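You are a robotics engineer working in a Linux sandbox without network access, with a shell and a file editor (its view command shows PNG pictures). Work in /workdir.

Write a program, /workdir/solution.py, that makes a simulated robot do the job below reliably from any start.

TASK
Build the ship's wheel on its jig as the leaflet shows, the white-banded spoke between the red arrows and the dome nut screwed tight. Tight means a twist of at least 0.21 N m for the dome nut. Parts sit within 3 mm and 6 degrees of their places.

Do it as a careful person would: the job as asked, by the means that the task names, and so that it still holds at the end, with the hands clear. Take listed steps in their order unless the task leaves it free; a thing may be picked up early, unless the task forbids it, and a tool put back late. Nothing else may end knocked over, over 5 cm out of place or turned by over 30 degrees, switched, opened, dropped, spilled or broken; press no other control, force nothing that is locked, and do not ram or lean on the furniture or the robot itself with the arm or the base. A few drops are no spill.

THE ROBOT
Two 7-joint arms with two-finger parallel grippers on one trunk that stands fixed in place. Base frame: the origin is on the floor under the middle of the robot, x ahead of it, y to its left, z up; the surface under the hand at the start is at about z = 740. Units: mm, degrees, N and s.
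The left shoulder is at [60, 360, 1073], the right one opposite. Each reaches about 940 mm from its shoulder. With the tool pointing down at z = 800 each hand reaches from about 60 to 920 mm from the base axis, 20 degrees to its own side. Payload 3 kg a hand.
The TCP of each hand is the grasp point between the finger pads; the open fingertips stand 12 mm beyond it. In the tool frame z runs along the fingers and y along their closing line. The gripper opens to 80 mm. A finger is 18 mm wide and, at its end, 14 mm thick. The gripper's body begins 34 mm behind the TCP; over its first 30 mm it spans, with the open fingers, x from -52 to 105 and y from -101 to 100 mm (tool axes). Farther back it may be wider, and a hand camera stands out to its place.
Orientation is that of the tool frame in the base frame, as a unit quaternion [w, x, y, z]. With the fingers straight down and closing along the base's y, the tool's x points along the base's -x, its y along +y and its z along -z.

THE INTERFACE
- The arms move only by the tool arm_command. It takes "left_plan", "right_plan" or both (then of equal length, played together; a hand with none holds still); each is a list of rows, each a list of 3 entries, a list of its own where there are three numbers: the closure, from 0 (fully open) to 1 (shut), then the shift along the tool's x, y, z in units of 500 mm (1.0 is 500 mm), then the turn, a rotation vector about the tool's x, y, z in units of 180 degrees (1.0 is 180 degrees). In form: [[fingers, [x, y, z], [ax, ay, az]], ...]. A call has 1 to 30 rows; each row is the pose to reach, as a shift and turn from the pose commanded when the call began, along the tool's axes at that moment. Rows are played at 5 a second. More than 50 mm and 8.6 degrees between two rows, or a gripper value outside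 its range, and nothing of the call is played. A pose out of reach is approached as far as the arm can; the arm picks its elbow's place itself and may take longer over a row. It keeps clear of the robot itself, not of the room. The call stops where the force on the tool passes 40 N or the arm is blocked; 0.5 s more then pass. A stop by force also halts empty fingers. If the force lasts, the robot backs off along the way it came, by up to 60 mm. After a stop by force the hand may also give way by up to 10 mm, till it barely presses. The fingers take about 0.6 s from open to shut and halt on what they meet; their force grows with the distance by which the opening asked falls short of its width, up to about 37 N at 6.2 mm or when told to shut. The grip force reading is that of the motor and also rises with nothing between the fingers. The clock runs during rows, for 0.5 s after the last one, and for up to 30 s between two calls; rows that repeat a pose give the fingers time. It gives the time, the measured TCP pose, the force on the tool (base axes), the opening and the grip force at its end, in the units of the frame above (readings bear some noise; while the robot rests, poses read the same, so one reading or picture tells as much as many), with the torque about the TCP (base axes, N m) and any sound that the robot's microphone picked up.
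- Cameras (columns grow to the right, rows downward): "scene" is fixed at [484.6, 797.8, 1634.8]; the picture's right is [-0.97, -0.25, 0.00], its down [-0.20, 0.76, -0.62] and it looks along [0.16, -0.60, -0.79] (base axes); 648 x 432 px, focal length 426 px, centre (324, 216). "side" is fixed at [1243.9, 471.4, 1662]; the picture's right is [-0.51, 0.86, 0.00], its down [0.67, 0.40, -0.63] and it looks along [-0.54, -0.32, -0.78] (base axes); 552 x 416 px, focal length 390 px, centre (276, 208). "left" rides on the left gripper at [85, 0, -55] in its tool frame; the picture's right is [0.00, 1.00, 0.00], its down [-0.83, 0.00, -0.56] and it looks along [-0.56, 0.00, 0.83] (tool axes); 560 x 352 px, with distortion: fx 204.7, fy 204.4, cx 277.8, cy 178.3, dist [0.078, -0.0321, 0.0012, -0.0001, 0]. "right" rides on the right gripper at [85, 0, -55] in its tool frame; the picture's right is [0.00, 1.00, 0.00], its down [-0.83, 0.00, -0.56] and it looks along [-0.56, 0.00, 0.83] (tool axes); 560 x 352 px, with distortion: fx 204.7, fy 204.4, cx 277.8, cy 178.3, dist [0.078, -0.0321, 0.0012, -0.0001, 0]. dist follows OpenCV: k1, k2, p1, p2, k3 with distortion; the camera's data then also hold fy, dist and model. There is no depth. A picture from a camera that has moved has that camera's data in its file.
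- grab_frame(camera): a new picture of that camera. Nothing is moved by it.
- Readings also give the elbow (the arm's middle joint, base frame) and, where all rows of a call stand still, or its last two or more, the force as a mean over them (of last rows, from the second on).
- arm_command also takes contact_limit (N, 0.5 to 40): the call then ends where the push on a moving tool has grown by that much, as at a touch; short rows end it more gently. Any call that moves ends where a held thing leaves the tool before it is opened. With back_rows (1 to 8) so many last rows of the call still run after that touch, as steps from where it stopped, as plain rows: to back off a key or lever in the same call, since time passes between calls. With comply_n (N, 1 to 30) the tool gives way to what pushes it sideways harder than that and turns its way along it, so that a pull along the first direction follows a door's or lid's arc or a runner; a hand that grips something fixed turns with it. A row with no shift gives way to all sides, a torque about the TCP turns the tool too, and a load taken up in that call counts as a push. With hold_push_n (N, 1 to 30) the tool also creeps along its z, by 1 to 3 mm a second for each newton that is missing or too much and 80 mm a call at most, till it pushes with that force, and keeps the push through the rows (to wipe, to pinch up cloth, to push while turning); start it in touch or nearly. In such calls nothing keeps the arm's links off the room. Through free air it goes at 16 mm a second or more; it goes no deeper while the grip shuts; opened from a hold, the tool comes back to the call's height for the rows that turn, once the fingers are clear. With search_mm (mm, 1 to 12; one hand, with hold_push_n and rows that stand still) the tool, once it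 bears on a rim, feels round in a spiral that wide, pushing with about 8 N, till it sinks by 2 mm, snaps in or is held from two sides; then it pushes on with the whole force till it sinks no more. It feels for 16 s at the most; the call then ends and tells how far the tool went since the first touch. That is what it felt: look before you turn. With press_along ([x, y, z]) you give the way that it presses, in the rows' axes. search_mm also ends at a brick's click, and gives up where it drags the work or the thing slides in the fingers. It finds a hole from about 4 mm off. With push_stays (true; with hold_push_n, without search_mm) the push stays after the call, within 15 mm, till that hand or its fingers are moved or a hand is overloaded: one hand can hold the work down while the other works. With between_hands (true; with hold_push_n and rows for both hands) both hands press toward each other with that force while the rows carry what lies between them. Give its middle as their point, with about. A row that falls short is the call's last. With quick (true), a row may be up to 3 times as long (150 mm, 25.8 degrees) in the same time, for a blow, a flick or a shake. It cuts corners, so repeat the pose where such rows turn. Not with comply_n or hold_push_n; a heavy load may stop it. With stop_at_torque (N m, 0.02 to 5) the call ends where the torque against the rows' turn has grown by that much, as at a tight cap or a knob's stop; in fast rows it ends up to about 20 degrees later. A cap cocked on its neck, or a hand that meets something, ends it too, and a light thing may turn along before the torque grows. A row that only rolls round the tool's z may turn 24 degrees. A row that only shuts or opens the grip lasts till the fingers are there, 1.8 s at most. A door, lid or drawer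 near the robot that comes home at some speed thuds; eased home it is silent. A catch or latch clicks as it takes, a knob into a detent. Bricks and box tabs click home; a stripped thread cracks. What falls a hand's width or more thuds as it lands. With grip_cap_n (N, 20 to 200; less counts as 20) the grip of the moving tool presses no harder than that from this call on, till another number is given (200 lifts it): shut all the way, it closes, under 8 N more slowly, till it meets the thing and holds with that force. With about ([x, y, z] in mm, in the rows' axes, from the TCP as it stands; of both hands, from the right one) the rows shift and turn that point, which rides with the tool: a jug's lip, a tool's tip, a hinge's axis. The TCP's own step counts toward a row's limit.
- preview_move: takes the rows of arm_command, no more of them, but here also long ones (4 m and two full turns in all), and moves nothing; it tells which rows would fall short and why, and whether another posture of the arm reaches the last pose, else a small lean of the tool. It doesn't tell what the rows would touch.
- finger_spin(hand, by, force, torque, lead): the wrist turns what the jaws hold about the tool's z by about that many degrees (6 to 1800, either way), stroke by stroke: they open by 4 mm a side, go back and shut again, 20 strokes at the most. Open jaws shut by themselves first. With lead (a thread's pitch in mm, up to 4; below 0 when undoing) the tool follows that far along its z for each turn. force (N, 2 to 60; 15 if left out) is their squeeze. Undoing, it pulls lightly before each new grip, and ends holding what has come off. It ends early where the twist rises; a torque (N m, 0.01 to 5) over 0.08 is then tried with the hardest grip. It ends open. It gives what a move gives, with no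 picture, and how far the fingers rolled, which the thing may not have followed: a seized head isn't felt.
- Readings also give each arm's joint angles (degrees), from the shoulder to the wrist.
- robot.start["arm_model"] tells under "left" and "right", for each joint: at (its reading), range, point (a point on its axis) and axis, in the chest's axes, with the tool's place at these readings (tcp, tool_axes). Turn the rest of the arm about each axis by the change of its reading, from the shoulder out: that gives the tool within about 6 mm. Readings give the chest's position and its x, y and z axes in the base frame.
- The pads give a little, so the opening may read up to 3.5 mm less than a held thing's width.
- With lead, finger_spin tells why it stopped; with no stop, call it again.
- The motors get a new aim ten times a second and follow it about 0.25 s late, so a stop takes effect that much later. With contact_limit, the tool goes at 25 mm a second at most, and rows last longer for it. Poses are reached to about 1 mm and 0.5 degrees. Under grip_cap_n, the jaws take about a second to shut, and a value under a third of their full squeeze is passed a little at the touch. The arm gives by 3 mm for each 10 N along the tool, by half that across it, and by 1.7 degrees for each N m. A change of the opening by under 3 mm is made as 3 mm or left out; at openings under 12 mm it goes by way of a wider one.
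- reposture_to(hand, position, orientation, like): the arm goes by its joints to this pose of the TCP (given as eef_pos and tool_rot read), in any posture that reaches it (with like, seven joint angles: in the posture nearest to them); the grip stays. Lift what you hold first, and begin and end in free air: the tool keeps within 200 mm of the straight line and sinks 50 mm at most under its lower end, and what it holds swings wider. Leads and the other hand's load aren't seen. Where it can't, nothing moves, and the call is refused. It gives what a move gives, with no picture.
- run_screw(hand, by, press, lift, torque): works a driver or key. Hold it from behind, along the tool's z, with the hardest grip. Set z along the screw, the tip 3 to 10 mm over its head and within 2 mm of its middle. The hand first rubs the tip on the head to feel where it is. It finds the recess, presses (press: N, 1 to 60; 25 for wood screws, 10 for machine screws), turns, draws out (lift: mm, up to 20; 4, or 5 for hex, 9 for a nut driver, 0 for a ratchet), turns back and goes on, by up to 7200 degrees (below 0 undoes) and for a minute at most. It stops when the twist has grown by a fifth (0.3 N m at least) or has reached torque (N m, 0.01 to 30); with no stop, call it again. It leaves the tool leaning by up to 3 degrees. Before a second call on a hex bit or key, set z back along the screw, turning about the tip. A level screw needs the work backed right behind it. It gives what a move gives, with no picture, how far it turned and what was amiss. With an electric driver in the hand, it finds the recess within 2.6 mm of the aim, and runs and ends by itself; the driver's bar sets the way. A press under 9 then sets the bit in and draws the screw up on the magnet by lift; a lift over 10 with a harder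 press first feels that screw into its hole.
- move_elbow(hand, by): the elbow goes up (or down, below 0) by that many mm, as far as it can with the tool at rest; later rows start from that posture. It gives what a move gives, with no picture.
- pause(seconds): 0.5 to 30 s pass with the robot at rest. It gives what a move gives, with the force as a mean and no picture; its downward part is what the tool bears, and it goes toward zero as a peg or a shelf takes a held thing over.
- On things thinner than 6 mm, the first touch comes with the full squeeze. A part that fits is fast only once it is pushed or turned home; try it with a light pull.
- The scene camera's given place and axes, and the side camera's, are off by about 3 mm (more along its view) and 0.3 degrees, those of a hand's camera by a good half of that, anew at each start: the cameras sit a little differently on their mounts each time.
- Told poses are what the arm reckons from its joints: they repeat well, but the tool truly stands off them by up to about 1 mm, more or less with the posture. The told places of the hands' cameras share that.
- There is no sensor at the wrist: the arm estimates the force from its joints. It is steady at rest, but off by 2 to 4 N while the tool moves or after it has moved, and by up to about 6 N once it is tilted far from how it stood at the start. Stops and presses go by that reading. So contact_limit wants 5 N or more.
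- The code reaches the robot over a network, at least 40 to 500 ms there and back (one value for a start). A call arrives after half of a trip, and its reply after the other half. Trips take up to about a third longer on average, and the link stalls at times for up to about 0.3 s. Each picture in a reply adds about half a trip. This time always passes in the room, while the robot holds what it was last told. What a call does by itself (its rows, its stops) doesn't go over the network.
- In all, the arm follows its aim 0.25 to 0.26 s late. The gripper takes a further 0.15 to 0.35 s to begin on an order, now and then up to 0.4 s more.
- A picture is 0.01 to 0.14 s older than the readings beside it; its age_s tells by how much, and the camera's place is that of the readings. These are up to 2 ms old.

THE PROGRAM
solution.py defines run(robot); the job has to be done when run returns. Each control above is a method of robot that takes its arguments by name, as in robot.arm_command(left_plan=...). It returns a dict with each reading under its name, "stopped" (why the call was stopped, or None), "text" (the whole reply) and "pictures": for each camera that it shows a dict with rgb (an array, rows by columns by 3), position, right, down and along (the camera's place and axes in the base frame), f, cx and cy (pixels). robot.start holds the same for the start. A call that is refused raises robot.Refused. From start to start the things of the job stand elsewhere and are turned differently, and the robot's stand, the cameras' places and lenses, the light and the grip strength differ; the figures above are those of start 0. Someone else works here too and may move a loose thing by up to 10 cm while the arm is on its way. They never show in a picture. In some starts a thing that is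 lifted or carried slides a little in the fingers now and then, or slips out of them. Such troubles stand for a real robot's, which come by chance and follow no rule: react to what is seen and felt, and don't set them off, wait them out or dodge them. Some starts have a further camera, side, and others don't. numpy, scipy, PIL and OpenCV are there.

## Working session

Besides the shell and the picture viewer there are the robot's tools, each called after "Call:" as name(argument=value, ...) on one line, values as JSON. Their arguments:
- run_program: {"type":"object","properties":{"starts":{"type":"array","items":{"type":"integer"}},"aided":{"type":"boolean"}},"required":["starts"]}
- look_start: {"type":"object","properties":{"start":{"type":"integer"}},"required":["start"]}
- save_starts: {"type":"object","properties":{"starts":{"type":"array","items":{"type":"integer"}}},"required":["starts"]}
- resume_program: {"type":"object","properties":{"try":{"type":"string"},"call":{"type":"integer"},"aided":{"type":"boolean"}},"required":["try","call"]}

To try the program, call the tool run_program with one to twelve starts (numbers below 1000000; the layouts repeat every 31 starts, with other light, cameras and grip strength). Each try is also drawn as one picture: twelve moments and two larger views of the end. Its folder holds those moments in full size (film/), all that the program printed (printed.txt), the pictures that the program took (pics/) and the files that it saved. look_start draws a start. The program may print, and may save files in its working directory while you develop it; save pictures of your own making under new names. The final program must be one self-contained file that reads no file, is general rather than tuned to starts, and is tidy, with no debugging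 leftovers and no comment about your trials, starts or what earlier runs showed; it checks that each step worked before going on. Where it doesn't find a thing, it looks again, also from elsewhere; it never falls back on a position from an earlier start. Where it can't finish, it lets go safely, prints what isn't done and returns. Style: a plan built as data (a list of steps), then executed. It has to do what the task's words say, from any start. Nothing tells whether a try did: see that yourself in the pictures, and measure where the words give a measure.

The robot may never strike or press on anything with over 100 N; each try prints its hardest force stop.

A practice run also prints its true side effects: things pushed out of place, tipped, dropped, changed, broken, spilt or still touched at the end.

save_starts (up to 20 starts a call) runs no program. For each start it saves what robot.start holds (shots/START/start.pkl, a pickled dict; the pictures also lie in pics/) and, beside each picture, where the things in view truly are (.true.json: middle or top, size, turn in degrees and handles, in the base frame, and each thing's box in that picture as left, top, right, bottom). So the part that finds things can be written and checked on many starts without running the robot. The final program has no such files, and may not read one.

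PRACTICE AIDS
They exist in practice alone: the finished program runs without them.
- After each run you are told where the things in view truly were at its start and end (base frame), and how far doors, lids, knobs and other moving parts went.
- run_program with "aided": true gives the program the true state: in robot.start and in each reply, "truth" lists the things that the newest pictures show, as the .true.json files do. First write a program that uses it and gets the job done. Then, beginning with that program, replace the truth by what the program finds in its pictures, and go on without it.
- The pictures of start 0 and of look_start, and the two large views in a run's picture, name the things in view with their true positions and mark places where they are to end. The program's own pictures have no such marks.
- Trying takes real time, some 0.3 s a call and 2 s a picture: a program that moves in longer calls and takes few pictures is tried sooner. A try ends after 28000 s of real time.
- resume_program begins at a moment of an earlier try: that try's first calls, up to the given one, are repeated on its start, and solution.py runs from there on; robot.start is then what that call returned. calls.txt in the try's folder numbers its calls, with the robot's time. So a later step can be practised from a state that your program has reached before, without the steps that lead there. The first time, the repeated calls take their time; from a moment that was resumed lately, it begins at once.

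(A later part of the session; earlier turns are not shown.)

Call:
run_program(starts=[203,207,209,210,211,212,213,232,270,309,1000,4321])

```text
start 203: the program ran to its end; ended at 902 s after 415 calls; force stops 0; side effects: none; picture: runs/042_start203/film.png
truly, at the start (base frame, mm): wheel hub middle [726.0, -98.0, 758.0], turned 4.0 degrees; wheel spoke middle [680.0, 492.0, 751.0], turned 91.0 degrees; rim segment middle [453.0, -122.0, 750.0], turned 27.0 degrees; wheel spoke middle [547.0, 380.0, 751.0], turned -89.0 degrees; rim segment middle [550.0, -334.0, 750.0], turned 83.0 degrees; king spoke middle [594.0, 451.0, 751.0], turned 88.0 degrees; rim segment middle [519.0, -86.0, 750.0], turned 3.0 degrees; wheel spoke middle [775.0, 466.0, 751.0], turned 95.0 degrees; rim segment middle [644.0, -264.0, 750.0], turned -84.0 degrees; wheel spoke middle [453.0, 368.0, 751.0], turned -93.0 degrees; rim segment middle [586.0, -144.0, 750.0], turned -4.0 degrees; wheel spoke middle [635.0, 394.0, 751.0], turned -89.0 degrees; rim segment middle [879.0, -151.0, 750.0], turned -105.0 degrees; wheel spoke middle [725.0, 435.0, 751.0], turned -90.0 degrees; rim segment middle [646.0, -172.0, 750.0], turned 1.0 degrees; wheel spoke middle [502.0, 457.0, 751.0], turned 87.0 degrees
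truly, at the end (base frame, mm): wheel hub middle [635.0, 120.0, 770.0], turned 0.0 degrees; wheel spoke middle [635.0, 224.0, 763.0], turned 90.0 degrees; rim segment middle [590.0, 228.0, 762.0], turned 113.0 degrees; wheel spoke middle [708.0, 47.0, 763.0], turned -45.0 degrees; rim segment middle [527.0, 74.0, 762.0], turned -157.0 degrees; king spoke middle [738.0, 120.0, 763.0], turned 0.0 degrees; rim segment middle [680.0, 228.0, 762.0], turned 68.0 degrees; wheel spoke middle [562.0, 193.0, 763.0], turned 135.0 degrees; rim segment middle [679.0, 11.0, 762.0], turned -68.0 degrees; wheel spoke middle [635.0, 16.0, 763.0], turned -90.0 degrees; rim segment middle [743.0, 76.0, 762.0], turned -22.0 degrees; wheel spoke middle [532.0, 119.0, 763.0], turned 180.0 degrees; rim segment middle [590.0, 12.0, 762.0], turned -111.0 degrees; wheel spoke middle [562.0, 46.0, 763.0], turned -135.0 degrees; rim segment middle [743.0, 165.0, 762.0], turned 22.0 degrees; wheel spoke middle [708.0, 193.0, 763.0], turned 45.0 degrees

start 207: the program ran to its end; ended at 886 s after 435 calls; force stops 0; side effects: none; picture: runs/042_start207/film.png
truly, at the start (base frame, mm): wheel hub middle [773.0, -139.0, 758.0], turned 116.0 degrees; wheel spoke middle [681.0, 341.0, 751.0], turned 90.0 degrees; rim segment middle [434.0, 117.0, 750.0], turned -164.0 degrees; wheel spoke middle [538.0, 403.0, 751.0], turned -88.0 degrees; rim segment middle [514.0, -330.0, 750.0], turned -72.0 degrees; king spoke middle [591.0, 419.0, 751.0], turned 87.0 degrees; rim segment middle [520.0, -120.0, 750.0], turned -6.0 degrees; wheel spoke middle [773.0, 450.0, 751.0], turned 96.0 degrees; rim segment middle [594.0, -427.0, 750.0], turned 118.0 degrees; wheel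 spoke middle [431.0, 386.0, 751.0], turned -88.0 degrees; rim segment middle [577.0, -190.0, 750.0], turned -3.0 degrees; wheel spoke middle [634.0, 386.0, 751.0], turned -90.0 degrees; rim segment middle [698.0, -340.0, 750.0], turned -31.0 degrees; wheel spoke middle [725.0, 386.0, 751.0], turned -90.0 degrees; rim segment middle [653.0, -161.0, 750.0], turned -30.0 degrees; wheel spoke middle [490.0, 392.0, 751.0], turned 89.0 degrees
truly, at the end (base frame, mm): wheel hub middle [635.0, 70.0, 770.0], turned 180.0 degrees; wheel spoke middle [562.0, 143.0, 763.0], turned 135.0 degrees; rim segment middle [590.0, 179.0, 762.0], turned 113.0 degrees; wheel spoke middle [533.0, 70.0, 763.0], turned -180.0 degrees; rim segment middle [589.0, -38.0, 762.0], turned -113.0 degrees; king spoke middle [739.0, 70.0, 763.0], turned 0.0 degrees; rim segment middle [743.0, 115.0, 762.0], turned 23.0 degrees; wheel spoke middle [634.0, 174.0, 763.0], turned 90.0 degrees; rim segment middle [527.0, 114.0, 762.0], turned 158.0 degrees; wheel spoke middle [635.0, -34.0, 763.0], turned -90.0 degrees; rim segment middle [679.0, 178.0, 762.0], turned 68.0 degrees; wheel spoke middle [562.0, -3.0, 763.0], turned -135.0 degrees; rim segment middle [743.0, 24.0, 762.0], turned -23.0 degrees; wheel spoke middle [708.0, -4.0, 763.0], turned -45.0 degrees; rim segment middle [679.0, -39.0, 762.0], turned -68.0 degrees; wheel spoke middle [708.0, 144.0, 763.0], turned 45.0 degrees

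start 209: the program ran to its end; ended at 945 s after 396 calls; force stops 0; side effects: none; picture: runs/042_start209/film.png
truly, at the start (base frame, mm): wheel hub middle [763.0, -102.0, 758.0], turned -98.0 degrees; wheel spoke middle [680.0, 464.0, 751.0], turned 90.0 degrees; rim segment middle [444.0, -137.0, 750.0], turned 10.0 degrees; wheel spoke middle [544.0, 399.0, 751.0], turned -95.0 degrees; rim segment middle [569.0, -256.0, 750.0], turned 143.0 degrees; king spoke middle [589.0, 464.0, 751.0], turned 90.0 degrees; rim segment middle [516.0, -129.0, 750.0], turned 8.0 degrees; wheel spoke middle [797.0, 417.0, 751.0], turned 80.0 degrees; rim segment middle [498.0, -338.0, 750.0], turned -80.0 degrees; wheel spoke middle [439.0, 379.0, 751.0], turned -96.0 degrees; rim segment middle [587.0, -114.0, 750.0], turned -7.0 degrees; wheel spoke middle [631.0, 414.0, 751.0], turned -93.0 degrees; rim segment middle [613.0, -383.0, 750.0], turned 153.0 degrees; wheel spoke middle [739.0, 441.0, 751.0], turned -87.0 degrees; rim segment middle [666.0, -100.0, 750.0], turned 3.0 degrees; wheel spoke middle [498.0, 464.0, 751.0], turned 90.0 degrees
truly, at the end (base frame, mm): wheel hub middle [635.0, 120.0, 770.0], turned -90.0 degrees; wheel spoke middle [635.0, 224.0, 763.0], turned 90.0 degrees; rim segment middle [679.0, 229.0, 762.0], turned 68.0 degrees; wheel spoke middle [562.0, 47.0, 763.0], turned -135.0 degrees; rim segment middle [526.0, 164.0, 762.0], turned 158.0 degrees; king spoke middle [739.0, 120.0, 763.0], turned 0.0 degrees; rim segment middle [589.0, 228.0, 762.0], turned 113.0 degrees; wheel spoke middle [708.0, 194.0, 763.0], turned 45.0 degrees; rim segment middle [590.0, 12.0, 762.0], turned -112.0 degrees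; wheel spoke middle [561.0, 193.0, 763.0], turned 135.0 degrees; rim segment middle [744.0, 76.0, 762.0], turned -23.0 degrees; wheel spoke middle [532.0, 119.0, 763.0], turned 180.0 degrees; rim segment middle [527.0, 75.0, 762.0], turned -157.0 degrees; wheel spoke middle [635.0, 17.0, 763.0], turned -90.0 degrees; rim segment middle [743.0, 166.0, 762.0], turned 23.0 degrees; wheel spoke middle [708.0, 47.0, 763.0], turned -45.0 degrees

start 210: the program ran to its end; ended at 1012 s after 454 calls; force stops 0; side effects: none; picture: runs/042_start210/film.png
truly, at the start (base frame, mm): wheel hub middle [797.0, -178.0, 758.0], turned 122.0 degrees; wheel spoke middle [730.0, 414.0, 751.0], turned 90.0 degrees; rim segment middle [493.0, -154.0, 750.0], turned -42.0 degrees; wheel spoke middle [591.0, 390.0, 751.0], turned -89.0 degrees; rim segment middle [499.0, -265.0, 750.0], turned 2.0 degrees; king spoke middle [639.0, 414.0, 751.0], turned 90.0 degrees; rim segment middle [578.0, -176.0, 750.0], turned 3.0 degrees; wheel spoke middle [847.0, 330.0, 751.0], turned 104.0 degrees; rim segment middle [576.0, -341.0, 750.0], turned 11.0 degrees; wheel spoke middle [494.0, 391.0, 751.0], turned -80.0 degrees; rim segment middle [639.0, -153.0, 750.0], turned 6.0 degrees; wheel spoke middle [681.0, 394.0, 751.0], turned -91.0 degrees; rim segment middle [700.0, -299.0, 750.0], turned -13.0 degrees; wheel spoke middle [781.0, 330.0, 751.0], turned -93.0 degrees; rim segment middle [702.0, -150.0, 750.0], turned -5.0 degrees; wheel spoke middle [548.0, 414.0, 751.0], turned 90.0 degrees
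truly, at the end (base frame, mm): wheel hub middle [685.0, 70.0, 770.0], turned 180.0 degrees; wheel spoke middle [684.0, 173.0, 763.0], turned 90.0 degrees; rim segment middle [639.0, -38.0, 762.0], turned -112.0 degrees; wheel spoke middle [611.0, -3.0, 763.0], turned -135.0 degrees; rim segment middle [640.0, 178.0, 762.0], turned 113.0 degrees; king spoke middle [788.0, 70.0, 763.0], turned 0.0 degrees; rim segment middle [729.0, 179.0, 762.0], turned 68.0 degrees; wheel spoke middle [758.0, 143.0, 763.0], turned 45.0 degrees; rim segment middle [577.0, 25.0, 762.0], turned -158.0 degrees; wheel spoke middle [684.0, -34.0, 763.0], turned -90.0 degrees; rim segment middle [793.0, 115.0, 762.0], turned 23.0 degrees; wheel spoke middle [581.0, 69.0, 763.0], turned -180.0 degrees; rim segment middle [730.0, -39.0, 762.0], turned -68.0 degrees; wheel spoke middle [612.0, 143.0, 763.0], turned 135.0 degrees; rim segment middle [794.0, 25.0, 762.0], turned -22.0 degrees; wheel spoke middle [759.0, -3.0, 763.0], turned -45.0 degrees
seat the spoke at 180 degrees: the spoke slipped out of the fingers
seat the spoke at 225 degrees: the spoke slipped out of the fingers

start 211: the program ran to its end; ended at 1011 s after 406 calls; force stops 0; side effects: none; picture: runs/042_start211/film.png
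truly, at the start (base frame, mm): wheel hub middle [591.0, -202.0, 758.0], turned 177.0 degrees; wheel spoke middle [585.0, 400.0, 751.0], turned 88.0 degrees; rim segment middle [487.0, -330.0, 750.0], turned -1.0 degrees; wheel spoke middle [450.0, 387.0, 751.0], turned -89.0 degrees; rim segment middle [357.0, -268.0, 750.0], turned 98.0 degrees; king spoke middle [492.0, 403.0, 751.0], turned 90.0 degrees; rim segment middle [390.0, -188.0, 750.0], turned 26.0 degrees; wheel spoke middle [736.0, 437.0, 751.0], turned 107.0 degrees; rim segment middle [617.0, -411.0, 750.0], turned -14.0 degrees; wheel spoke middle [350.0, 334.0, 751.0], turned -94.0 degrees; rim segment middle [699.0, -186.0, 750.0], turned 81.0 degrees; wheel spoke middle [537.0, 395.0, 751.0], turned -93.0 degrees; rim segment middle [543.0, -312.0, 750.0], turned 0.0 degrees; wheel spoke middle [649.0, 403.0, 751.0], turned -86.0 degrees; rim segment middle [482.0, -202.0, 750.0], turned 8.0 degrees; wheel spoke middle [395.0, 455.0, 751.0], turned 89.0 degrees
truly, at the end (base frame, mm): wheel hub middle [535.0, 70.0, 770.0], turned 180.0 degrees; wheel spoke middle [608.0, -3.0, 763.0], turned -45.0 degrees; rim segment middle [580.0, 177.0, 762.0], turned 67.0 degrees; wheel spoke middle [462.0, -3.0, 763.0], turned -135.0 degrees; rim segment middle [427.0, 25.0, 762.0], turned -158.0 degrees; king spoke middle [639.0, 69.0, 763.0], turned 0.0 degrees; rim segment middle [490.0, -37.0, 762.0], turned -113.0 degrees; wheel spoke middle [608.0, 142.0, 763.0], turned 45.0 degrees; rim segment middle [643.0, 114.0, 762.0], turned 23.0 degrees; wheel spoke middle [535.0, -33.0, 763.0], turned -90.0 degrees; rim segment middle [428.0, 114.0, 762.0], turned 157.0 degrees; wheel spoke middle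 [432.0, 70.0, 763.0], turned -180.0 degrees; rim segment middle [491.0, 178.0, 762.0], turned 112.0 degrees; wheel spoke middle [462.0, 142.0, 763.0], turned 135.0 degrees; rim segment middle [579.0, -38.0, 762.0], turned -68.0 degrees; wheel spoke middle [536.0, 173.0, 763.0], turned 90.0 degrees
seat the spoke at 180 degrees: the spoke is no longer where it was

start 212: the program ran to its end; ended at 998 s after 450 calls; force stops 0; side effects: none; picture: runs/042_start212/film.png
truly, at the start (base frame, mm): wheel hub middle [724.0, -128.0, 758.0], turned -5.0 degrees; wheel spoke middle [736.0, 476.0, 751.0], turned 89.0 degrees; rim segment middle [490.0, -111.0, 750.0], turned 6.0 degrees; wheel spoke middle [590.0, 420.0, 751.0], turned -89.0 degrees; rim segment middle [508.0, -269.0, 750.0], turned -58.0 degrees; king spoke middle [640.0, 501.0, 751.0], turned 88.0 degrees; rim segment middle [552.0, -164.0, 750.0], turned -6.0 degrees; wheel spoke middle [853.0, 481.0, 751.0], turned 94.0 degrees; rim segment middle [628.0, -381.0, 750.0], turned -80.0 degrees; wheel spoke middle [498.0, 390.0, 751.0], turned -92.0 degrees; rim segment middle [628.0, -92.0, 750.0], turned -19.0 degrees; wheel spoke middle [688.0, 418.0, 751.0], turned -87.0 degrees; rim segment middle [825.0, -175.0, 750.0], turned 166.0 degrees; wheel spoke middle [776.0, 439.0, 751.0], turned -90.0 degrees; rim segment middle [617.0, -298.0, 750.0], turned 122.0 degrees; wheel spoke middle [547.0, 430.0, 751.0], turned 89.0 degrees
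truly, at the end (base frame, mm): wheel hub middle [685.0, 120.0, 770.0], turned 0.0 degrees; wheel spoke middle [758.0, 193.0, 763.0], turned 45.0 degrees; rim segment middle [729.0, 228.0, 762.0], turned 67.0 degrees; wheel spoke middle [611.0, 47.0, 763.0], turned -135.0 degrees; rim segment middle [639.0, 12.0, 762.0], turned -112.0 degrees; king spoke middle [788.0, 120.0, 763.0], turned 0.0 degrees; rim segment middle [793.0, 165.0, 762.0], turned 23.0 degrees; wheel spoke middle [613.0, 193.0, 763.0], turned 135.0 degrees; rim segment middle [729.0, 11.0, 762.0], turned -68.0 degrees; wheel spoke middle [758.0, 47.0, 763.0], turned -45.0 degrees; rim segment middle [793.0, 76.0, 762.0], turned -23.0 degrees; wheel spoke middle [685.0, 16.0, 763.0], turned -90.0 degrees; rim segment middle [576.0, 74.0, 762.0], turned -158.0 degrees; wheel spoke middle [581.0, 119.0, 763.0], turned 180.0 degrees; rim segment middle [577.0, 164.0, 762.0], turned 158.0 degrees; wheel spoke middle [685.0, 224.0, 763.0], turned 90.0 degrees
seat the spoke at 135 degrees: the spoke is no longer where it was

start 213: the program ran to its end; ended at 951 s after 449 calls; force stops 0; side effects: none; picture: runs/042_start213/film.png
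truly, at the start (base frame, mm): wheel hub middle [846.0, -92.0, 758.0], turned -88.0 degrees; wheel spoke middle [727.0, 467.0, 751.0], turned 94.0 degrees; rim segment middle [566.0, -122.0, 750.0], turned -159.0 degrees; wheel spoke middle [593.0, 436.0, 751.0], turned -90.0 degrees; rim segment middle [505.0, -218.0, 750.0], turned 103.0 degrees; king spoke middle [638.0, 428.0, 751.0], turned 93.0 degrees; rim segment middle [488.0, 80.0, 750.0], turned 156.0 degrees; wheel spoke middle [823.0, 444.0, 751.0], turned 85.0 degrees; rim segment middle [480.0, -100.0, 750.0], turned -163.0 degrees; wheel spoke middle [502.0, 415.0, 751.0], turned -87.0 degrees; rim segment middle [632.0, -125.0, 750.0], turned -1.0 degrees; wheel spoke middle [684.0, 436.0, 751.0], turned -90.0 degrees; rim segment middle [583.0, -252.0, 750.0], turned 180.0 degrees; wheel spoke middle [775.0, 410.0, 751.0], turned -91.0 degrees; rim segment middle [747.0, -148.0, 750.0], turned -143.0 degrees; wheel spoke middle [551.0, 445.0, 751.0], turned 90.0 degrees
truly, at the end (base frame, mm): wheel hub middle [685.0, 120.0, 770.0], turned -90.0 degrees; wheel spoke middle [612.0, 193.0, 763.0], turned 135.0 degrees; rim segment middle [731.0, 228.0, 762.0], turned 68.0 degrees; wheel spoke middle [582.0, 120.0, 763.0], turned -180.0 degrees; rim segment middle [577.0, 165.0, 762.0], turned 158.0 degrees; king spoke middle [789.0, 121.0, 763.0], turned 0.0 degrees; rim segment middle [577.0, 74.0, 762.0], turned -158.0 degrees; wheel spoke middle [759.0, 193.0, 763.0], turned 45.0 degrees; rim segment middle [793.0, 76.0, 762.0], turned -23.0 degrees; wheel spoke middle [685.0, 16.0, 763.0], turned -90.0 degrees; rim segment middle [794.0, 166.0, 762.0], turned 22.0 degrees; wheel spoke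 middle [612.0, 46.0, 763.0], turned -135.0 degrees; rim segment middle [641.0, 11.0, 762.0], turned -112.0 degrees; wheel spoke middle [759.0, 47.0, 763.0], turned -45.0 degrees; rim segment middle [730.0, 11.0, 762.0], turned -67.0 degrees; wheel spoke middle [685.0, 223.0, 763.0], turned 90.0 degrees
seat the segment at 157.5 degrees: the segment is not seen in its place
seat the segment at 247.5 degrees: the segment slipped out of the fingers
seat the segment at 337.5 degrees: the segment is not seen in its place

start 232: the program ran to its end; ended at 983 s after 433 calls; force stops 0; side effects: none; picture: runs/042_start232/film.png
truly, at the start (base frame, mm): wheel hub middle [796.0, -208.0, 758.0], turned -104.0 degrees; wheel spoke middle [780.0, 364.0, 751.0], turned 90.0 degrees; rim segment middle [553.0, -166.0, 750.0], turned 2.0 degrees; wheel spoke middle [643.0, 357.0, 751.0], turned -89.0 degrees; rim segment middle [608.0, -348.0, 750.0], turned -39.0 degrees; king spoke middle [685.0, 346.0, 751.0], turned 89.0 degrees; rim segment middle [624.0, -224.0, 750.0], turned -3.0 degrees; wheel spoke middle [897.0, 320.0, 751.0], turned 104.0 degrees; rim segment middle [588.0, -451.0, 750.0], turned 63.0 degrees; wheel spoke middle [545.0, 347.0, 751.0], turned -86.0 degrees; rim segment middle [706.0, -246.0, 750.0], turned 9.0 degrees; wheel spoke middle [729.0, 310.0, 751.0], turned -93.0 degrees; rim segment middle [731.0, -444.0, 750.0], turned 105.0 degrees; wheel spoke middle [824.0, 293.0, 751.0], turned 91.0 degrees; rim segment middle [918.0, -301.0, 750.0], turned -91.0 degrees; wheel spoke middle [597.0, 352.0, 751.0], turned 91.0 degrees
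truly, at the end (base frame, mm): wheel hub middle [735.0, 20.0, 770.0], turned -89.0 degrees; wheel spoke middle [808.0, 93.0, 763.0], turned 45.0 degrees; rim segment middle [779.0, 129.0, 762.0], turned 68.0 degrees; wheel spoke middle [632.0, 19.0, 763.0], turned 180.0 degrees; rim segment middle [780.0, -88.0, 762.0], turned -68.0 degrees; king spoke middle [839.0, 21.0, 763.0], turned 0.0 degrees; rim segment middle [843.0, 66.0, 762.0], turned 23.0 degrees; wheel spoke middle [809.0, -53.0, 763.0], turned -45.0 degrees; rim segment middle [627.0, -25.0, 762.0], turned -157.0 degrees; wheel spoke middle [735.0, -83.0, 763.0], turned -90.0 degrees; rim segment middle [689.0, -88.0, 762.0], turned -113.0 degrees; wheel spoke middle [661.0, -53.0, 763.0], turned -135.0 degrees; rim segment middle [627.0, 64.0, 762.0], turned 158.0 degrees; wheel spoke middle [661.0, 93.0, 763.0], turned 135.0 degrees; rim segment middle [843.0, -25.0, 762.0], turned -21.0 degrees; wheel spoke middle [734.0, 124.0, 763.0], turned 90.0 degrees

start 270: the program ran to its end; ended at 1190 s after 503 calls; force stops 0; side effects: none; picture: runs/042_start270/film.png
truly, at the start (base frame, mm): wheel hub middle [912.0, -220.0, 758.0], turned -104.0 degrees; wheel spoke middle [781.0, 373.0, 751.0], turned 86.0 degrees; rim segment middle [590.0, -402.0, 750.0], turned -102.0 degrees; wheel spoke middle [638.0, 346.0, 751.0], turned -88.0 degrees; rim segment middle [779.0, -144.0, 750.0], turned -177.0 degrees; king spoke middle [687.0, 369.0, 751.0], turned 87.0 degrees; rim segment middle [514.0, -319.0, 750.0], turned 13.0 degrees; wheel spoke middle [881.0, 341.0, 751.0], turned 90.0 degrees; rim segment middle [584.0, -289.0, 750.0], turned 1.0 degrees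; wheel spoke middle [550.0, 368.0, 751.0], turned -86.0 degrees; rim segment middle [586.0, -176.0, 750.0], turned -163.0 degrees; wheel spoke middle [735.0, 398.0, 751.0], turned -90.0 degrees; rim segment middle [685.0, -359.0, 750.0], turned 10.0 degrees; wheel spoke middle [836.0, 359.0, 751.0], turned -91.0 degrees; rim segment middle [673.0, -165.0, 750.0], turned -49.0 degrees; wheel spoke middle [598.0, 414.0, 751.0], turned 90.0 degrees
truly, at the end (base frame, mm): wheel hub middle [735.0, 70.0, 770.0], turned -90.0 degrees; wheel spoke middle [661.0, 143.0, 763.0], turned 135.0 degrees; rim segment middle [627.0, 25.0, 762.0], turned -157.0 degrees; wheel spoke middle [735.0, -33.0, 763.0], turned -90.0 degrees; rim segment middle [626.0, 114.0, 762.0], turned 158.0 degrees; king spoke middle [839.0, 70.0, 763.0], turned 0.0 degrees; rim segment middle [843.0, 116.0, 762.0], turned 23.0 degrees; wheel spoke middle [808.0, -3.0, 763.0], turned -45.0 degrees; rim segment middle [690.0, -38.0, 762.0], turned -112.0 degrees; wheel spoke middle [808.0, 143.0, 763.0], turned 45.0 degrees; rim segment middle [843.0, 26.0, 762.0], turned -23.0 degrees; wheel spoke middle [631.0, 69.0, 763.0], turned 180.0 degrees; rim segment middle [690.0, 177.0, 762.0], turned 113.0 degrees; wheel spoke middle [661.0, -3.0, 763.0], turned -135.0 degrees; rim segment middle [780.0, -38.0, 762.0], turned -67.0 degrees; wheel spoke middle [734.0, 173.0, 763.0], turned 90.0 degrees

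start 309: the program ran to its end; ended at 988 s after 457 calls; force stops 0; side effects: none; picture: runs/042_start309/film.png
truly, at the start (base frame, mm): wheel hub middle [708.0, -92.0, 758.0], turned 114.0 degrees; wheel spoke middle [625.0, 430.0, 751.0], turned 88.0 degrees; rim segment middle [400.0, -157.0, 750.0], turned 12.0 degrees; wheel spoke middle [493.0, 436.0, 751.0], turned -90.0 degrees; rim segment middle [406.0, -300.0, 750.0], turned -4.0 degrees; king spoke middle [537.0, 463.0, 751.0], turned 94.0 degrees; rim segment middle [471.0, -122.0, 750.0], turned 2.0 degrees; wheel spoke middle [759.0, 438.0, 751.0], turned 85.0 degrees; rim segment middle [512.0, -265.0, 750.0], turned -6.0 degrees; wheel spoke middle [389.0, 433.0, 751.0], turned -88.0 degrees; rim segment middle [533.0, -133.0, 750.0], turned 10.0 degrees; wheel spoke middle [584.0, 436.0, 751.0], turned -90.0 degrees; rim segment middle [611.0, -381.0, 750.0], turned -68.0 degrees; wheel spoke middle [689.0, 378.0, 751.0], turned -102.0 degrees; rim segment middle [606.0, -156.0, 750.0], turned 158.0 degrees; wheel spoke middle [452.0, 416.0, 751.0], turned 88.0 degrees
truly, at the end (base frame, mm): wheel hub middle [585.0, 120.0, 770.0], turned 91.0 degrees; wheel spoke middle [585.0, 16.0, 763.0], turned -90.0 degrees; rim segment middle [540.0, 228.0, 762.0], turned 112.0 degrees; wheel spoke middle [511.0, 47.0, 763.0], turned -135.0 degrees; rim segment middle [540.0, 12.0, 762.0], turned -112.0 degrees; king spoke middle [688.0, 120.0, 763.0], turned 0.0 degrees; rim segment middle [693.0, 166.0, 762.0], turned 23.0 degrees; wheel spoke middle [584.0, 223.0, 763.0], turned 90.0 degrees; rim segment middle [692.0, 75.0, 762.0], turned -22.0 degrees; wheel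 spoke middle [482.0, 120.0, 763.0], turned -180.0 degrees; rim segment middle [629.0, 229.0, 762.0], turned 68.0 degrees; wheel spoke middle [658.0, 194.0, 763.0], turned 45.0 degrees; rim segment middle [630.0, 11.0, 762.0], turned -68.0 degrees; wheel spoke middle [511.0, 193.0, 763.0], turned 135.0 degrees; rim segment middle [477.0, 165.0, 762.0], turned 157.0 degrees; wheel spoke middle [658.0, 47.0, 763.0], turned -45.0 degrees
seat the spoke at 180 degrees: the spoke slipped out of the fingers
seat the cap: the cap slipped out of the fingers

start 1000: the program ran to its end; ended at 935 s after 515 calls; force stops 1, the hardest at 40 N; side effects: none; picture: runs/042_start1000/film.png
truly, at the start (base frame, mm): wheel hub middle [729.0, -98.0, 758.0], turned 33.0 degrees; wheel spoke middle [631.0, 463.0, 751.0], turned 87.0 degrees; rim segment middle [388.0, -159.0, 750.0], turned 3.0 degrees; wheel spoke middle [491.0, 367.0, 751.0], turned -88.0 degrees; rim segment middle [407.0, -361.0, 750.0], turned -1.0 degrees; king spoke middle [539.0, 414.0, 751.0], turned 90.0 degrees; rim segment middle [463.0, -169.0, 750.0], turned 176.0 degrees; wheel spoke middle [743.0, 397.0, 751.0], turned 95.0 degrees; rim segment middle [473.0, -302.0, 750.0], turned 6.0 degrees; wheel spoke middle [383.0, 313.0, 751.0], turned 81.0 degrees; rim segment middle [529.0, -173.0, 750.0], turned 15.0 degrees; wheel spoke middle [584.0, 386.0, 751.0], turned -90.0 degrees; rim segment middle [505.0, -410.0, 750.0], turned 31.0 degrees; wheel spoke middle [681.0, 385.0, 751.0], turned -88.0 degrees; rim segment middle [624.0, -176.0, 750.0], turned 158.0 degrees; wheel spoke middle [448.0, 414.0, 751.0], turned 90.0 degrees
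truly, at the end (base frame, mm): wheel hub middle [585.0, 70.0, 770.0], turned 90.0 degrees; wheel spoke middle [658.0, -3.0, 763.0], turned -45.0 degrees; rim segment middle [693.0, 115.0, 762.0], turned 23.0 degrees; wheel spoke middle [586.0, -34.0, 763.0], turned -90.0 degrees; rim segment middle [630.0, 178.0, 762.0], turned 67.0 degrees; king spoke middle [689.0, 70.0, 763.0], turned 0.0 degrees; rim segment middle [477.0, 25.0, 762.0], turned -159.0 degrees; wheel spoke middle [512.0, 143.0, 763.0], turned 135.0 degrees; rim segment middle [693.0, 25.0, 762.0], turned -23.0 degrees; wheel spoke middle [658.0, 143.0, 763.0], turned 45.0 degrees; rim segment middle [630.0, -38.0, 762.0], turned -67.0 degrees; wheel spoke middle [482.0, 70.0, 763.0], turned 180.0 degrees; rim segment middle [477.0, 115.0, 762.0], turned 158.0 degrees; wheel spoke middle [472.0, -104.0, 755.0], turned -138.0 degrees; rim segment middle [541.0, 179.0, 762.0], turned 112.0 degrees; wheel spoke middle [585.0, 174.0, 763.0], turned 90.0 degrees
seat the spoke at 90 degrees: the spoke slipped out of the fingers
seat the spoke at 45 degrees: the fingers did not get hold of the spoke
start the dome nut: the dome nut slipped out of the fingers
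start the dome nut: the fingers did not get hold of the segment
start the dome nut: the fingers did not get hold of the segment
seat the spoke at 225 degrees: its seat lies under the cap
seat the spoke at 225 degrees: its seat lies under the cap
seat the spoke at 225 degrees: its seat lies under the cap
seat the spoke at 225 degrees: its seat lies under the cap
seat the spoke at 225 degrees: its seat lies under the cap
seat the spoke at 225 degrees: its seat lies under the cap
seat the spoke at 225 degrees: its seat lies under the cap
seat the spoke at 225 degrees: its seat lies under the cap
seat the spoke at 225 degrees: its seat lies under the cap
seat the spoke at 225 degrees: its seat lies under the cap
seat the spoke at 225 degrees: its seat lies under the cap
seat the spoke at 225 degrees: its seat lies under the cap
seat the spoke at 225 degrees: its seat lies under the cap
seat the spoke at 225 degrees: its seat lies under the cap
seat the spoke at 225 degrees: its seat lies under the cap
seat the spoke at 225 degrees: its seat lies under the cap
seat the spoke at 225 degrees: its seat lies under the cap
seat the spoke at 225 degrees: its seat lies under the cap
seat the spoke at 225 degrees: its seat lies under the cap
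not done: seat the spoke at 225 degrees
not done: seat the segment at 247.5 degrees
not done: start the dome nut
not done: tighten the dome nut
not done: check the wheel

start 4321: the program ran to its end; ended at 902 s after 395 calls; force stops 0; side effects: none; picture: runs/042_start4321/film.png
truly, at the start (base frame, mm): wheel hub middle [704.0, -162.0, 758.0], turned -164.0 degrees; wheel spoke middle [677.0, 484.0, 751.0], turned 94.0 degrees; rim segment middle [426.0, -238.0, 750.0], turned 52.0 degrees; wheel spoke middle [547.0, 468.0, 751.0], turned -90.0 degrees; rim segment middle [603.0, -288.0, 750.0], turned 156.0 degrees; king spoke middle [590.0, 482.0, 751.0], turned 93.0 degrees; rim segment middle [519.0, -121.0, 750.0], turned 2.0 degrees; wheel spoke middle [801.0, 446.0, 751.0], turned 110.0 degrees; rim segment middle [538.0, -252.0, 750.0], turned -4.0 degrees; wheel spoke middle [440.0, 422.0, 751.0], turned -97.0 degrees; rim segment middle [600.0, -148.0, 750.0], turned 14.0 degrees; wheel spoke middle [634.0, 435.0, 751.0], turned -90.0 degrees; rim segment middle [508.0, -348.0, 750.0], turned -48.0 degrees; wheel spoke middle [725.0, 435.0, 751.0], turned -93.0 degrees; rim segment middle [825.0, -115.0, 750.0], turned 30.0 degrees; wheel spoke middle [503.0, 469.0, 751.0], turned 91.0 degrees
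truly, at the end (base frame, mm): wheel hub middle [635.0, 120.0, 770.0], turned -180.0 degrees; wheel spoke middle [708.0, 46.0, 763.0], turned -45.0 degrees; rim segment middle [743.0, 75.0, 762.0], turned -23.0 degrees; wheel spoke middle [561.0, 47.0, 763.0], turned -135.0 degrees; rim segment middle [527.0, 164.0, 762.0], turned 158.0 degrees; king spoke middle [738.0, 120.0, 763.0], turned 0.0 degrees; rim segment middle [742.0, 165.0, 762.0], turned 23.0 degrees; wheel spoke middle [635.0, 223.0, 763.0], turned 90.0 degrees; rim segment middle [679.0, 12.0, 762.0], turned -68.0 degrees; wheel spoke middle [562.0, 193.0, 763.0], turned 135.0 degrees; rim segment middle [679.0, 228.0, 762.0], turned 68.0 degrees; wheel spoke middle [635.0, 17.0, 763.0], turned -90.0 degrees; rim segment middle [590.0, 12.0, 762.0], turned -113.0 degrees; wheel spoke middle [532.0, 119.0, 763.0], turned -180.0 degrees; rim segment middle [590.0, 228.0, 762.0], turned 113.0 degrees; wheel spoke middle [708.0, 193.0, 763.0], turned 45.0 degrees
```

View /workdir/runs/042_start1000/film.png

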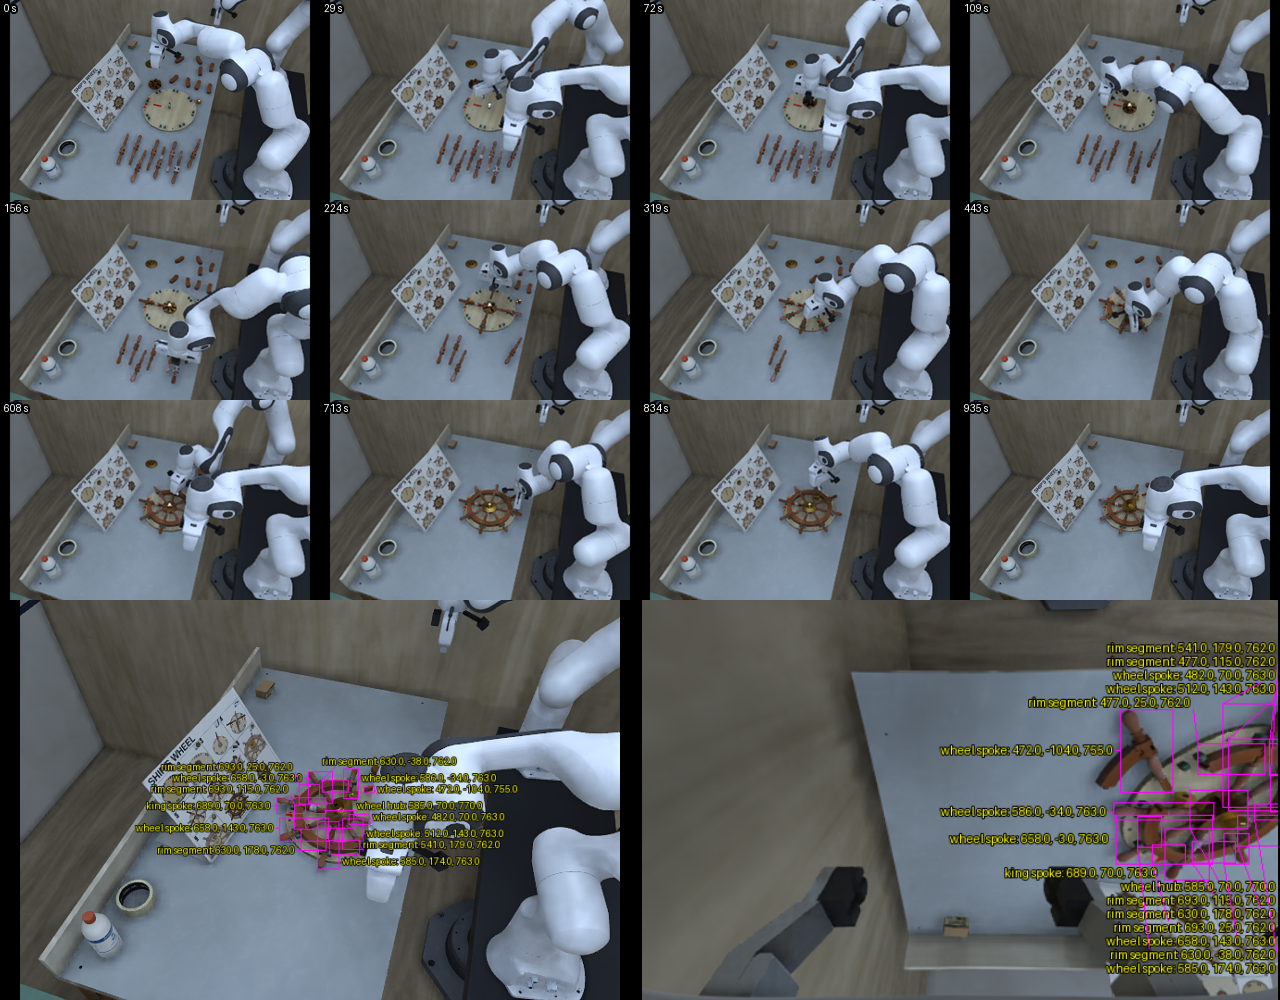

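```bash
cd /workdir && ls runs/042_start1000 runs/042_start1000/film; ls runs/042_start1000/pics/*.png | tail -32 | xargs -n1 basename | tr '\n' ' '; echo; tail -105 runs/042_start1000/calls.txt | awk '{printf "%s:%s:%s ", $1,$2,substr($4,1,4)}'; echo; cat t_resume.py; cat callat.py; cat mont.py
```

```text
runs/042_start1000:
calls.txt
film
film.png
pics
printed.txt
solution.py

runs/042_start1000/film:
00_0s.png
01_29s.png
02_72s.png
03_109s.png
04_156s.png
05_224s.png
06_319s.png
07_443s.png
08_608s.png
09_713s.png
10_834s.png
11_935s.png
421_right.png 427_right.png 434_right.png 439_left.png 441_left.png 443_left.png 447_right.png 453_right.png 462_right.png 467_left.png 484_right.png 486_right.png 488_right.png 492_left.png 503_left.png 505_left.png 507_left.png 512_right.png 520_right.png 522_right.png 524_right.png 529_left.png 538_right.png 540_right.png 542_right.png 546_right.png 558_right.png 560_right.png 562_right.png 564_right.png 566_right.png 569_right.png 
411:688.6:arm_ 412:689.6:arm_ 413:689.6:grab 414:691.1:arm_ 415:693.9:repo 416:696.3:repo 417:697.4:arm_ 418:697.5:grab 419:700.8:arm_ 420:705.2:repo 421:706.4:arm_ 422:707.9:arm_ 423:709.1:arm_ 424:711.3:arm_ 425:712.8:arm_ 426:715.0:arm_ 427:718.0:arm_ 428:719.3:arm_ 429:720.5:arm_ 430:722.2:arm_ 431:723.6:arm_ 432:726.5:repo 433:729.2:repo 434:729.3:grab 435:733.0:repo 436:733.0:grab 437:736.7:repo 438:736.8:grab 439:743.8:repo 440:746.4:repo 441:747.6:arm_ 442:747.6:grab 443:749.5:arm_ 444:750.6:arm_ 445:752.8:arm_ 446:754.3:arm_ 447:757.4:arm_ 448:758.6:arm_ 449:759.8:arm_ 450:761.5:arm_ 451:765.5:repo 452:765.6:grab 453:769.3:repo 454:769.3:grab 455:773.0:repo 456:773.0:grab 457:786.8:repo 458:789.9:repo 459:791.0:arm_ 460:791.1:grab 461:794.9:arm_ 462:796.1:arm_ 463:797.9:arm_ 464:799.1:arm_ 465:800.9:arm_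 466:802.0:arm_ 467:807.1:repo 468:807.1:grab 469:810.8:repo 470:810.8:grab 471:814.5:repo 472:814.5:grab 473:830.9:repo 474:833.7:repo 475:834.7:arm_ 476:834.7:grab 477:838.2:arm_ 478:839.6:arm_ 479:841.3:arm_ 480:842.5:arm_ 481:844.6:arm_ 482:845.8:arm_ 483:848.3:repo 484:851.0:repo 485:851.1:grab 486:854.8:repo 487:854.8:grab 488:858.5:repo 489:858.6:grab 490:876.9:repo 491:877.9:arm_ 492:877.9:grab 493:882.5:arm_ 494:883.6:arm_ 495:885.8:arm_ 496:887.3:arm_ 497:889.3:arm_ 498:892.4:arm_ 499:894.3:arm_ 500:895.5:arm_ 501:897.4:arm_ 502:898.8:arm_ 503:900.2:repo 504:900.3:grab 505:904.0:repo 506:904.0:grab 507:907.7:repo 508:907.7:grab 509:917.7:repo 510:917.7:grab 511:921.4:repo 512:921.4:grab 513:925.2:repo 514:925.2:grab 515:934.7:repo 
JIG_AT=%JIG%
NSEATED=%N%
LOST=%LOST%
STOP=%STOP%
def run(robot):
    job=Job(robot)
    job.jig=Body(frame((*JIG_AT,752)),shape=JIG)
    for step in PLAN[:NSEATED]:
        if step.action=='seat': job.seated[step]=Part(step.kind,job.nominal_seat(step))
        if step.action=='check': job.passed.add(step)
    views=[]
    for arm in job.arms:
        arm.open_to(80)
        job.use(arm)
        vs=[job.view_from(arm,(*job.jig.pose[:2,3],TRAVEL_HEIGHT),arm.side*yaw) for yaw in (45,-45,-135,-205)]
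        arm.mount.sigma[:]=(2,2,2,.3,.3,.3)
        jig=Body(job.jig.pose,(3,3,0,0,0,1),JIG)
        fit(vs,[jig],list(job.seated.values()))
        arm.mount.sigma[:]=0
        job.jig=Body(jig.pose,shape=JIG)
        own=vs+job.overview(arm)
        arm.table=table_tint(own)
        for v in own: v.table=arm.table
        views+=own
    for step in job.seated: job.seated[step].pose=job.nominal_seat(step)
    job.area=cv2.convexHull(np.float32([job.jig.pose[:2,3]+d for d in ((-200,380),(150,380),(150,-450),(-200,-450))]))
    for arm in job.arms: arm.room = max(arm.room, *(arm.side * table_ends(views, job.jig.pose[:2, 3]) + 15))
    job.take_stock(views)
    for kind,place in LOST:
        job.loose=[p for p in job.loose if np.linalg.norm(p.pose[:2,3]-place)>30]
        job.lost.append(Part(kind,frame((*place,750))))
    job.find_lost()
    for kind,place in LOST:
        part=min((p for p in job.loose if p.kind is kind),key=lambda p:np.linalg.norm(p.pose[:2,3]-place))
        for _ in range(5):
            if tilt_of(part.pose)<20: break
            try: job.take(part)
            except Trouble as t: log("TROUBLE",t);job.free_hands()
            job.find_lost()
    if STOP: del PLAN[STOP:]
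    job.build();job.finish()
    log("END", [str(step) for step in job.undone()])
import sys,re
d,pat,k=sys.argv[1],sys.argv[2],int(sys.argv[3]) if len(sys.argv)>3 else 0
t=None;hits=[]
for l in open(f'runs/{d}/log.txt'):
    m=re.match(r' +look \d+ \w+ t ([\d.]+)',l)
    if m:t=float(m.group(1))
    if re.search(pat,l): hits.append((t,l[:120]))
print(hits[k])
print([l for l in open(f'runs/{d}/calls.txt') if re.match(r'\d+ ',l) and float(l.split()[1])>=hits[k][0]-.05][0])
import sys
from PIL import Image, ImageDraw
dst=sys.argv[1]; cols=int(sys.argv[2]); s=float(sys.argv[3]); crop=[int(a) for a in sys.argv[4].split(',')] if sys.argv[4]!='-' else None
fs=sys.argv[5:]
ims=[]
for f in fs:
    im=Image.open(f).convert('RGB')
    if crop: im=im.crop(crop)
    im=im.resize((int(im.width*s),int(im.height*s)),Image.LANCZOS)
    ImageDraw.Draw(im).text((3,3),f.split('/')[-1][:-4],fill=(255,255,0))
    ims.append(im)
w=max(i.width for i in ims);h=max(i.height for i in ims)
W=Image.new('RGB',(w*cols,h*((len(ims)+cols-1)//cols)))
for i,im in enumerate(ims): W.paste(im,(w*(i%cols),h*(i//cols)))
W.save(dst)
```

```bash
cd /workdir/runs/042_start1000/pics && python3 ../../../mont.py /workdir/v/f1000.png 3 0.9 - 484_right.png 486_right.png 488_right.png 492_left.png 503_left.png 505_left.png 512_right.png 520_right.png 529_left.png 538_right.png 546_right.png 560_right.png
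```

```text
(no output)
```

View /workdir/v/f1000.png

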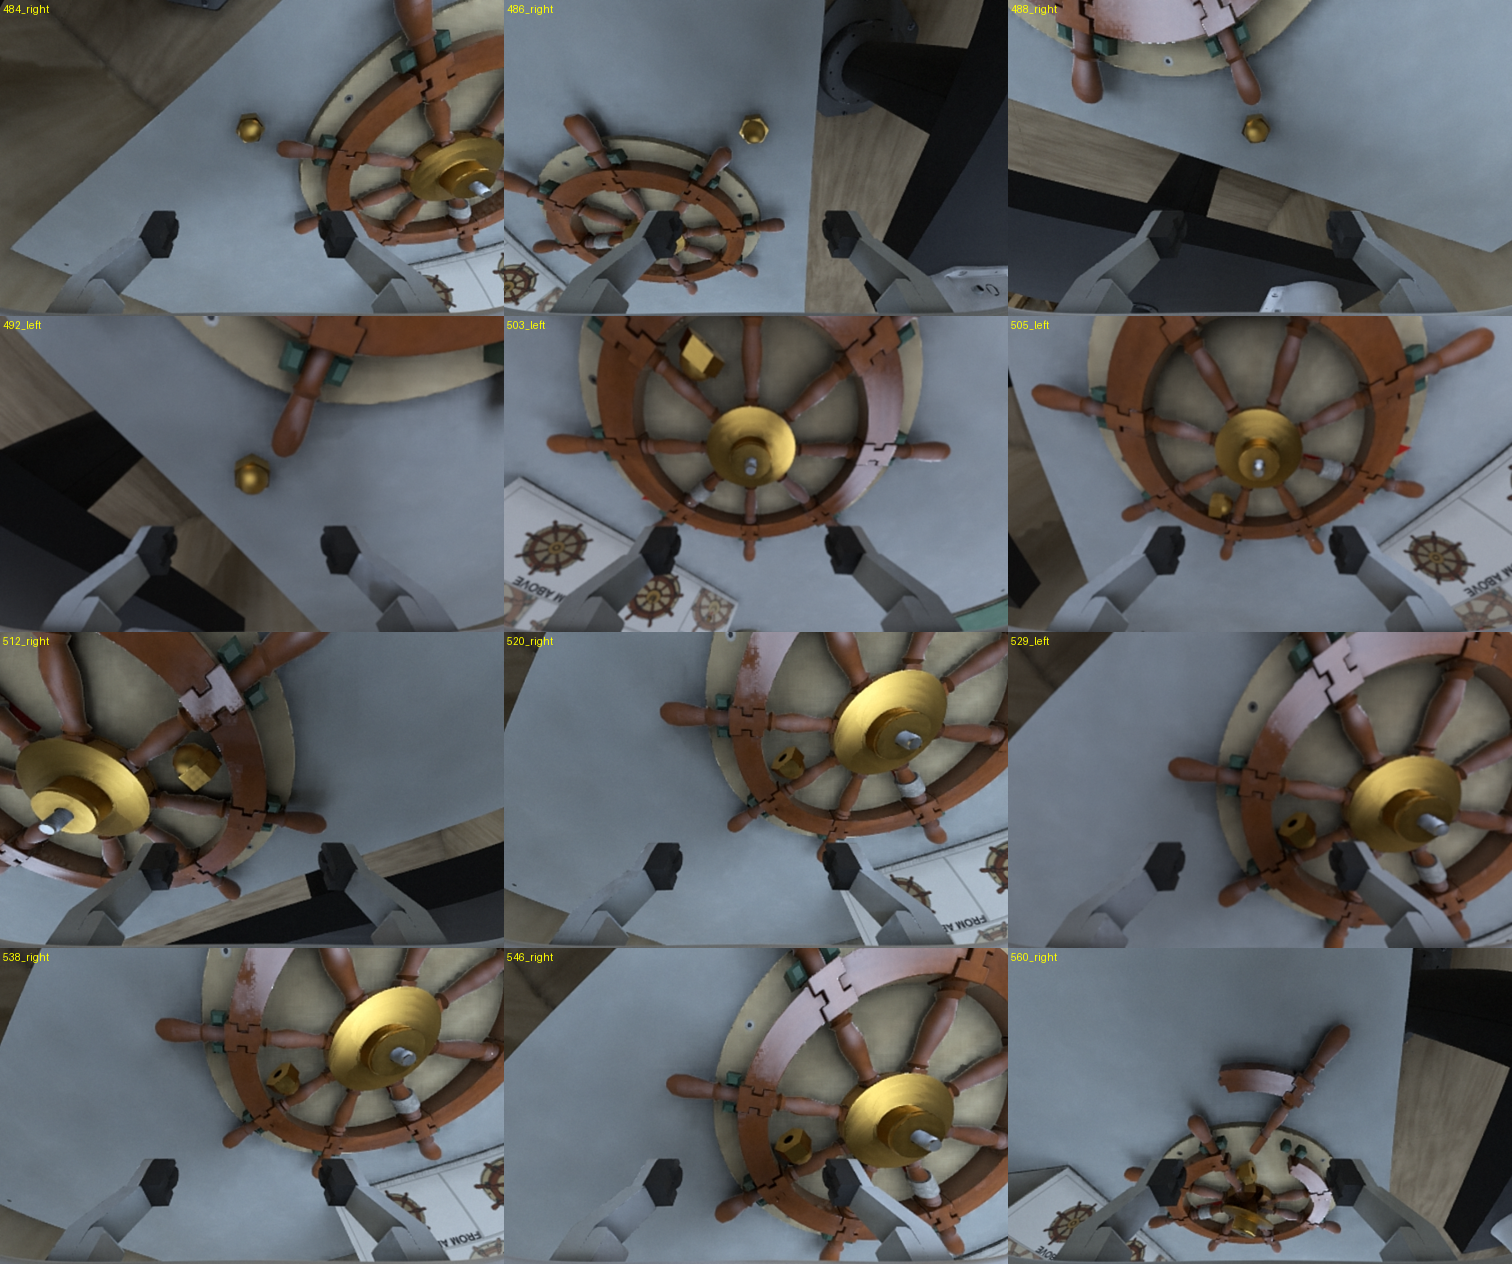

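```bash
cd /workdir && grep -l " shove" runs/*/log.txt; for d in $(grep -l " shove" runs/*/log.txt); do echo "== $d"; grep -E "^ shove|^ search dome|relay|TROUBLE|MOVED|^END" $d/log.txt | awk '/shove/{f=1} f' | cut -c1-210 | head -14; done; cat devtail.py; cat t_drop2.py
```

```text
runs/025_start22/log.txt
runs/028_start18/log.txt
runs/028_start20/log.txt
runs/037_start19/log.txt
runs/038_start19/log.txt
== runs/025_start22/log.txt
== runs/028_start18/log.txt
== runs/028_start20/log.txt
== runs/037_start19/log.txt
== runs/038_start19/log.txt
import pickle, time
np.set_printoptions(precision=2,suppress=True,linewidth=200)
LOG=open('log.txt','w')
KEPT=[]
def log(*a,level=1):
    print(*a,file=LOG,flush=True)
def keep(arm,view):
    KEPT.append(dict(name=arm.name,tcp=arm.pose,gap=arm.read('finger_gap'),mount=arm.mount.pose,table=arm.table,t=arm.state['t']))
    log('   look',len(KEPT)-1,arm.name,'t',arm.state['t'],level=2)
    pickle.dump(KEPT,open('kept.pkl','wb'))
class Watch:
    """Dev only: logs unusual reply lines and the outermost elbow."""
    def __init__(s,robot): s.r=robot;s.start=robot.start;s.Refused=robot.Refused;s.n=0;s.out=0
    def __getattr__(s,name):
        f=getattr(s.r,name)
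        def call(**k):
            d=f(**k);s.n+=1
            for l in d.get('text','').split('\n'):
                if re.search('leant|struck|hit|bump|scrap|thud|crack',l): log('NOTE',s.n,name,l[:150],np.round(d.get('right_eef_pos',0)),np.round(d.get('right_elbow',0)),np.round(d.get('left_eef_pos',0)))
            if 'right_elbow' in d and d['right_elbow'][1]<s.out-5:
                s.out=d['right_elbow'][1];log('   elbow',s.n,name,np.round(d['right_elbow']),np.round(d['right_eef_pos']),level=2)
            return d
        return call
import re
_Scene_init=Scene.__init__
Scene.__init__=lambda self,robot:_Scene_init(self,Watch(robot))
import random,os
DROP_P={'hub':.6,'spoke':.35,'white-banded spoke':.6,'segment':.3,'cap':.6,'dome nut':.6}
_bring=Job.bring
_dropped=Counter()
def bring(self,arm,goal):
    rng=random.Random(time.time())
    path=carrying_path(arm,goal,self)
    key=(len(self.seated))
    over=list(range(len(path)))
    if _dropped[key]<2 and rng.random()<DROP_P[arm.part.kind.name]:
        _dropped[key]+=1
        k=rng.choice(over+over[-1:])
        log("FORCED",arm.part.kind.name,k,len(path))
        gap=arm.read("finger_gap")
        poses=path[:k+1]
        if len(poses)>4: arm.go(*poses[:-3]);poses=poses[-3:]
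        else: arm.go(poses[0])
        # open while moving
        rows=[arm.aim]
        for pose in poses+path[k+1:k+2]:
            start,twist=rows[-1],to_twist(inverse(arm.error@rows[-1])@pose)
            n=math.ceil(max(np.linalg.norm(twist[:3])/45,np.linalg.norm(twist[3:])/8,.1))
            rows+=[start@from_twist(twist*(i+1)/n) for i in range(n)]
        rows=rows[1:]+rows[-1:]*2
        plan=[]
        for i,r in enumerate(rows):
            t=to_twist(inverse(arm.aim)@r)
            plan.append([1.0 if i<len(rows)-6 else 1-(gap+14)/80,(t[:3]/500).tolist(),(t[3:]/180).tolist()])
        arm.state=self.robot.arm_command(**{f"{arm.name}_plan":plan});arm.aim=arm.told
        arm.open_to(gap+25)
        arm.go(arm.within_reach(shifted(arm.pose,(0,0,25))))
        arm.held=inverse(arm.pose)@shifted(arm.pose,(0,0,-25))@arm.held
        raise Trouble("forced drop")
    _bring(self,arm,goal)
Job.bring=bringgrep: runs/025_start22/log.txt/log.txt: Not a directory
grep: runs/028_start18/log.txt/log.txt: Not a directory
grep: runs/028_start20/log.txt/log.txt: Not a directory
grep: runs/037_start19/log.txt/log.txt: Not a directory
grep: runs/038_start19/log.txt/log.txt: Not a directory
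```

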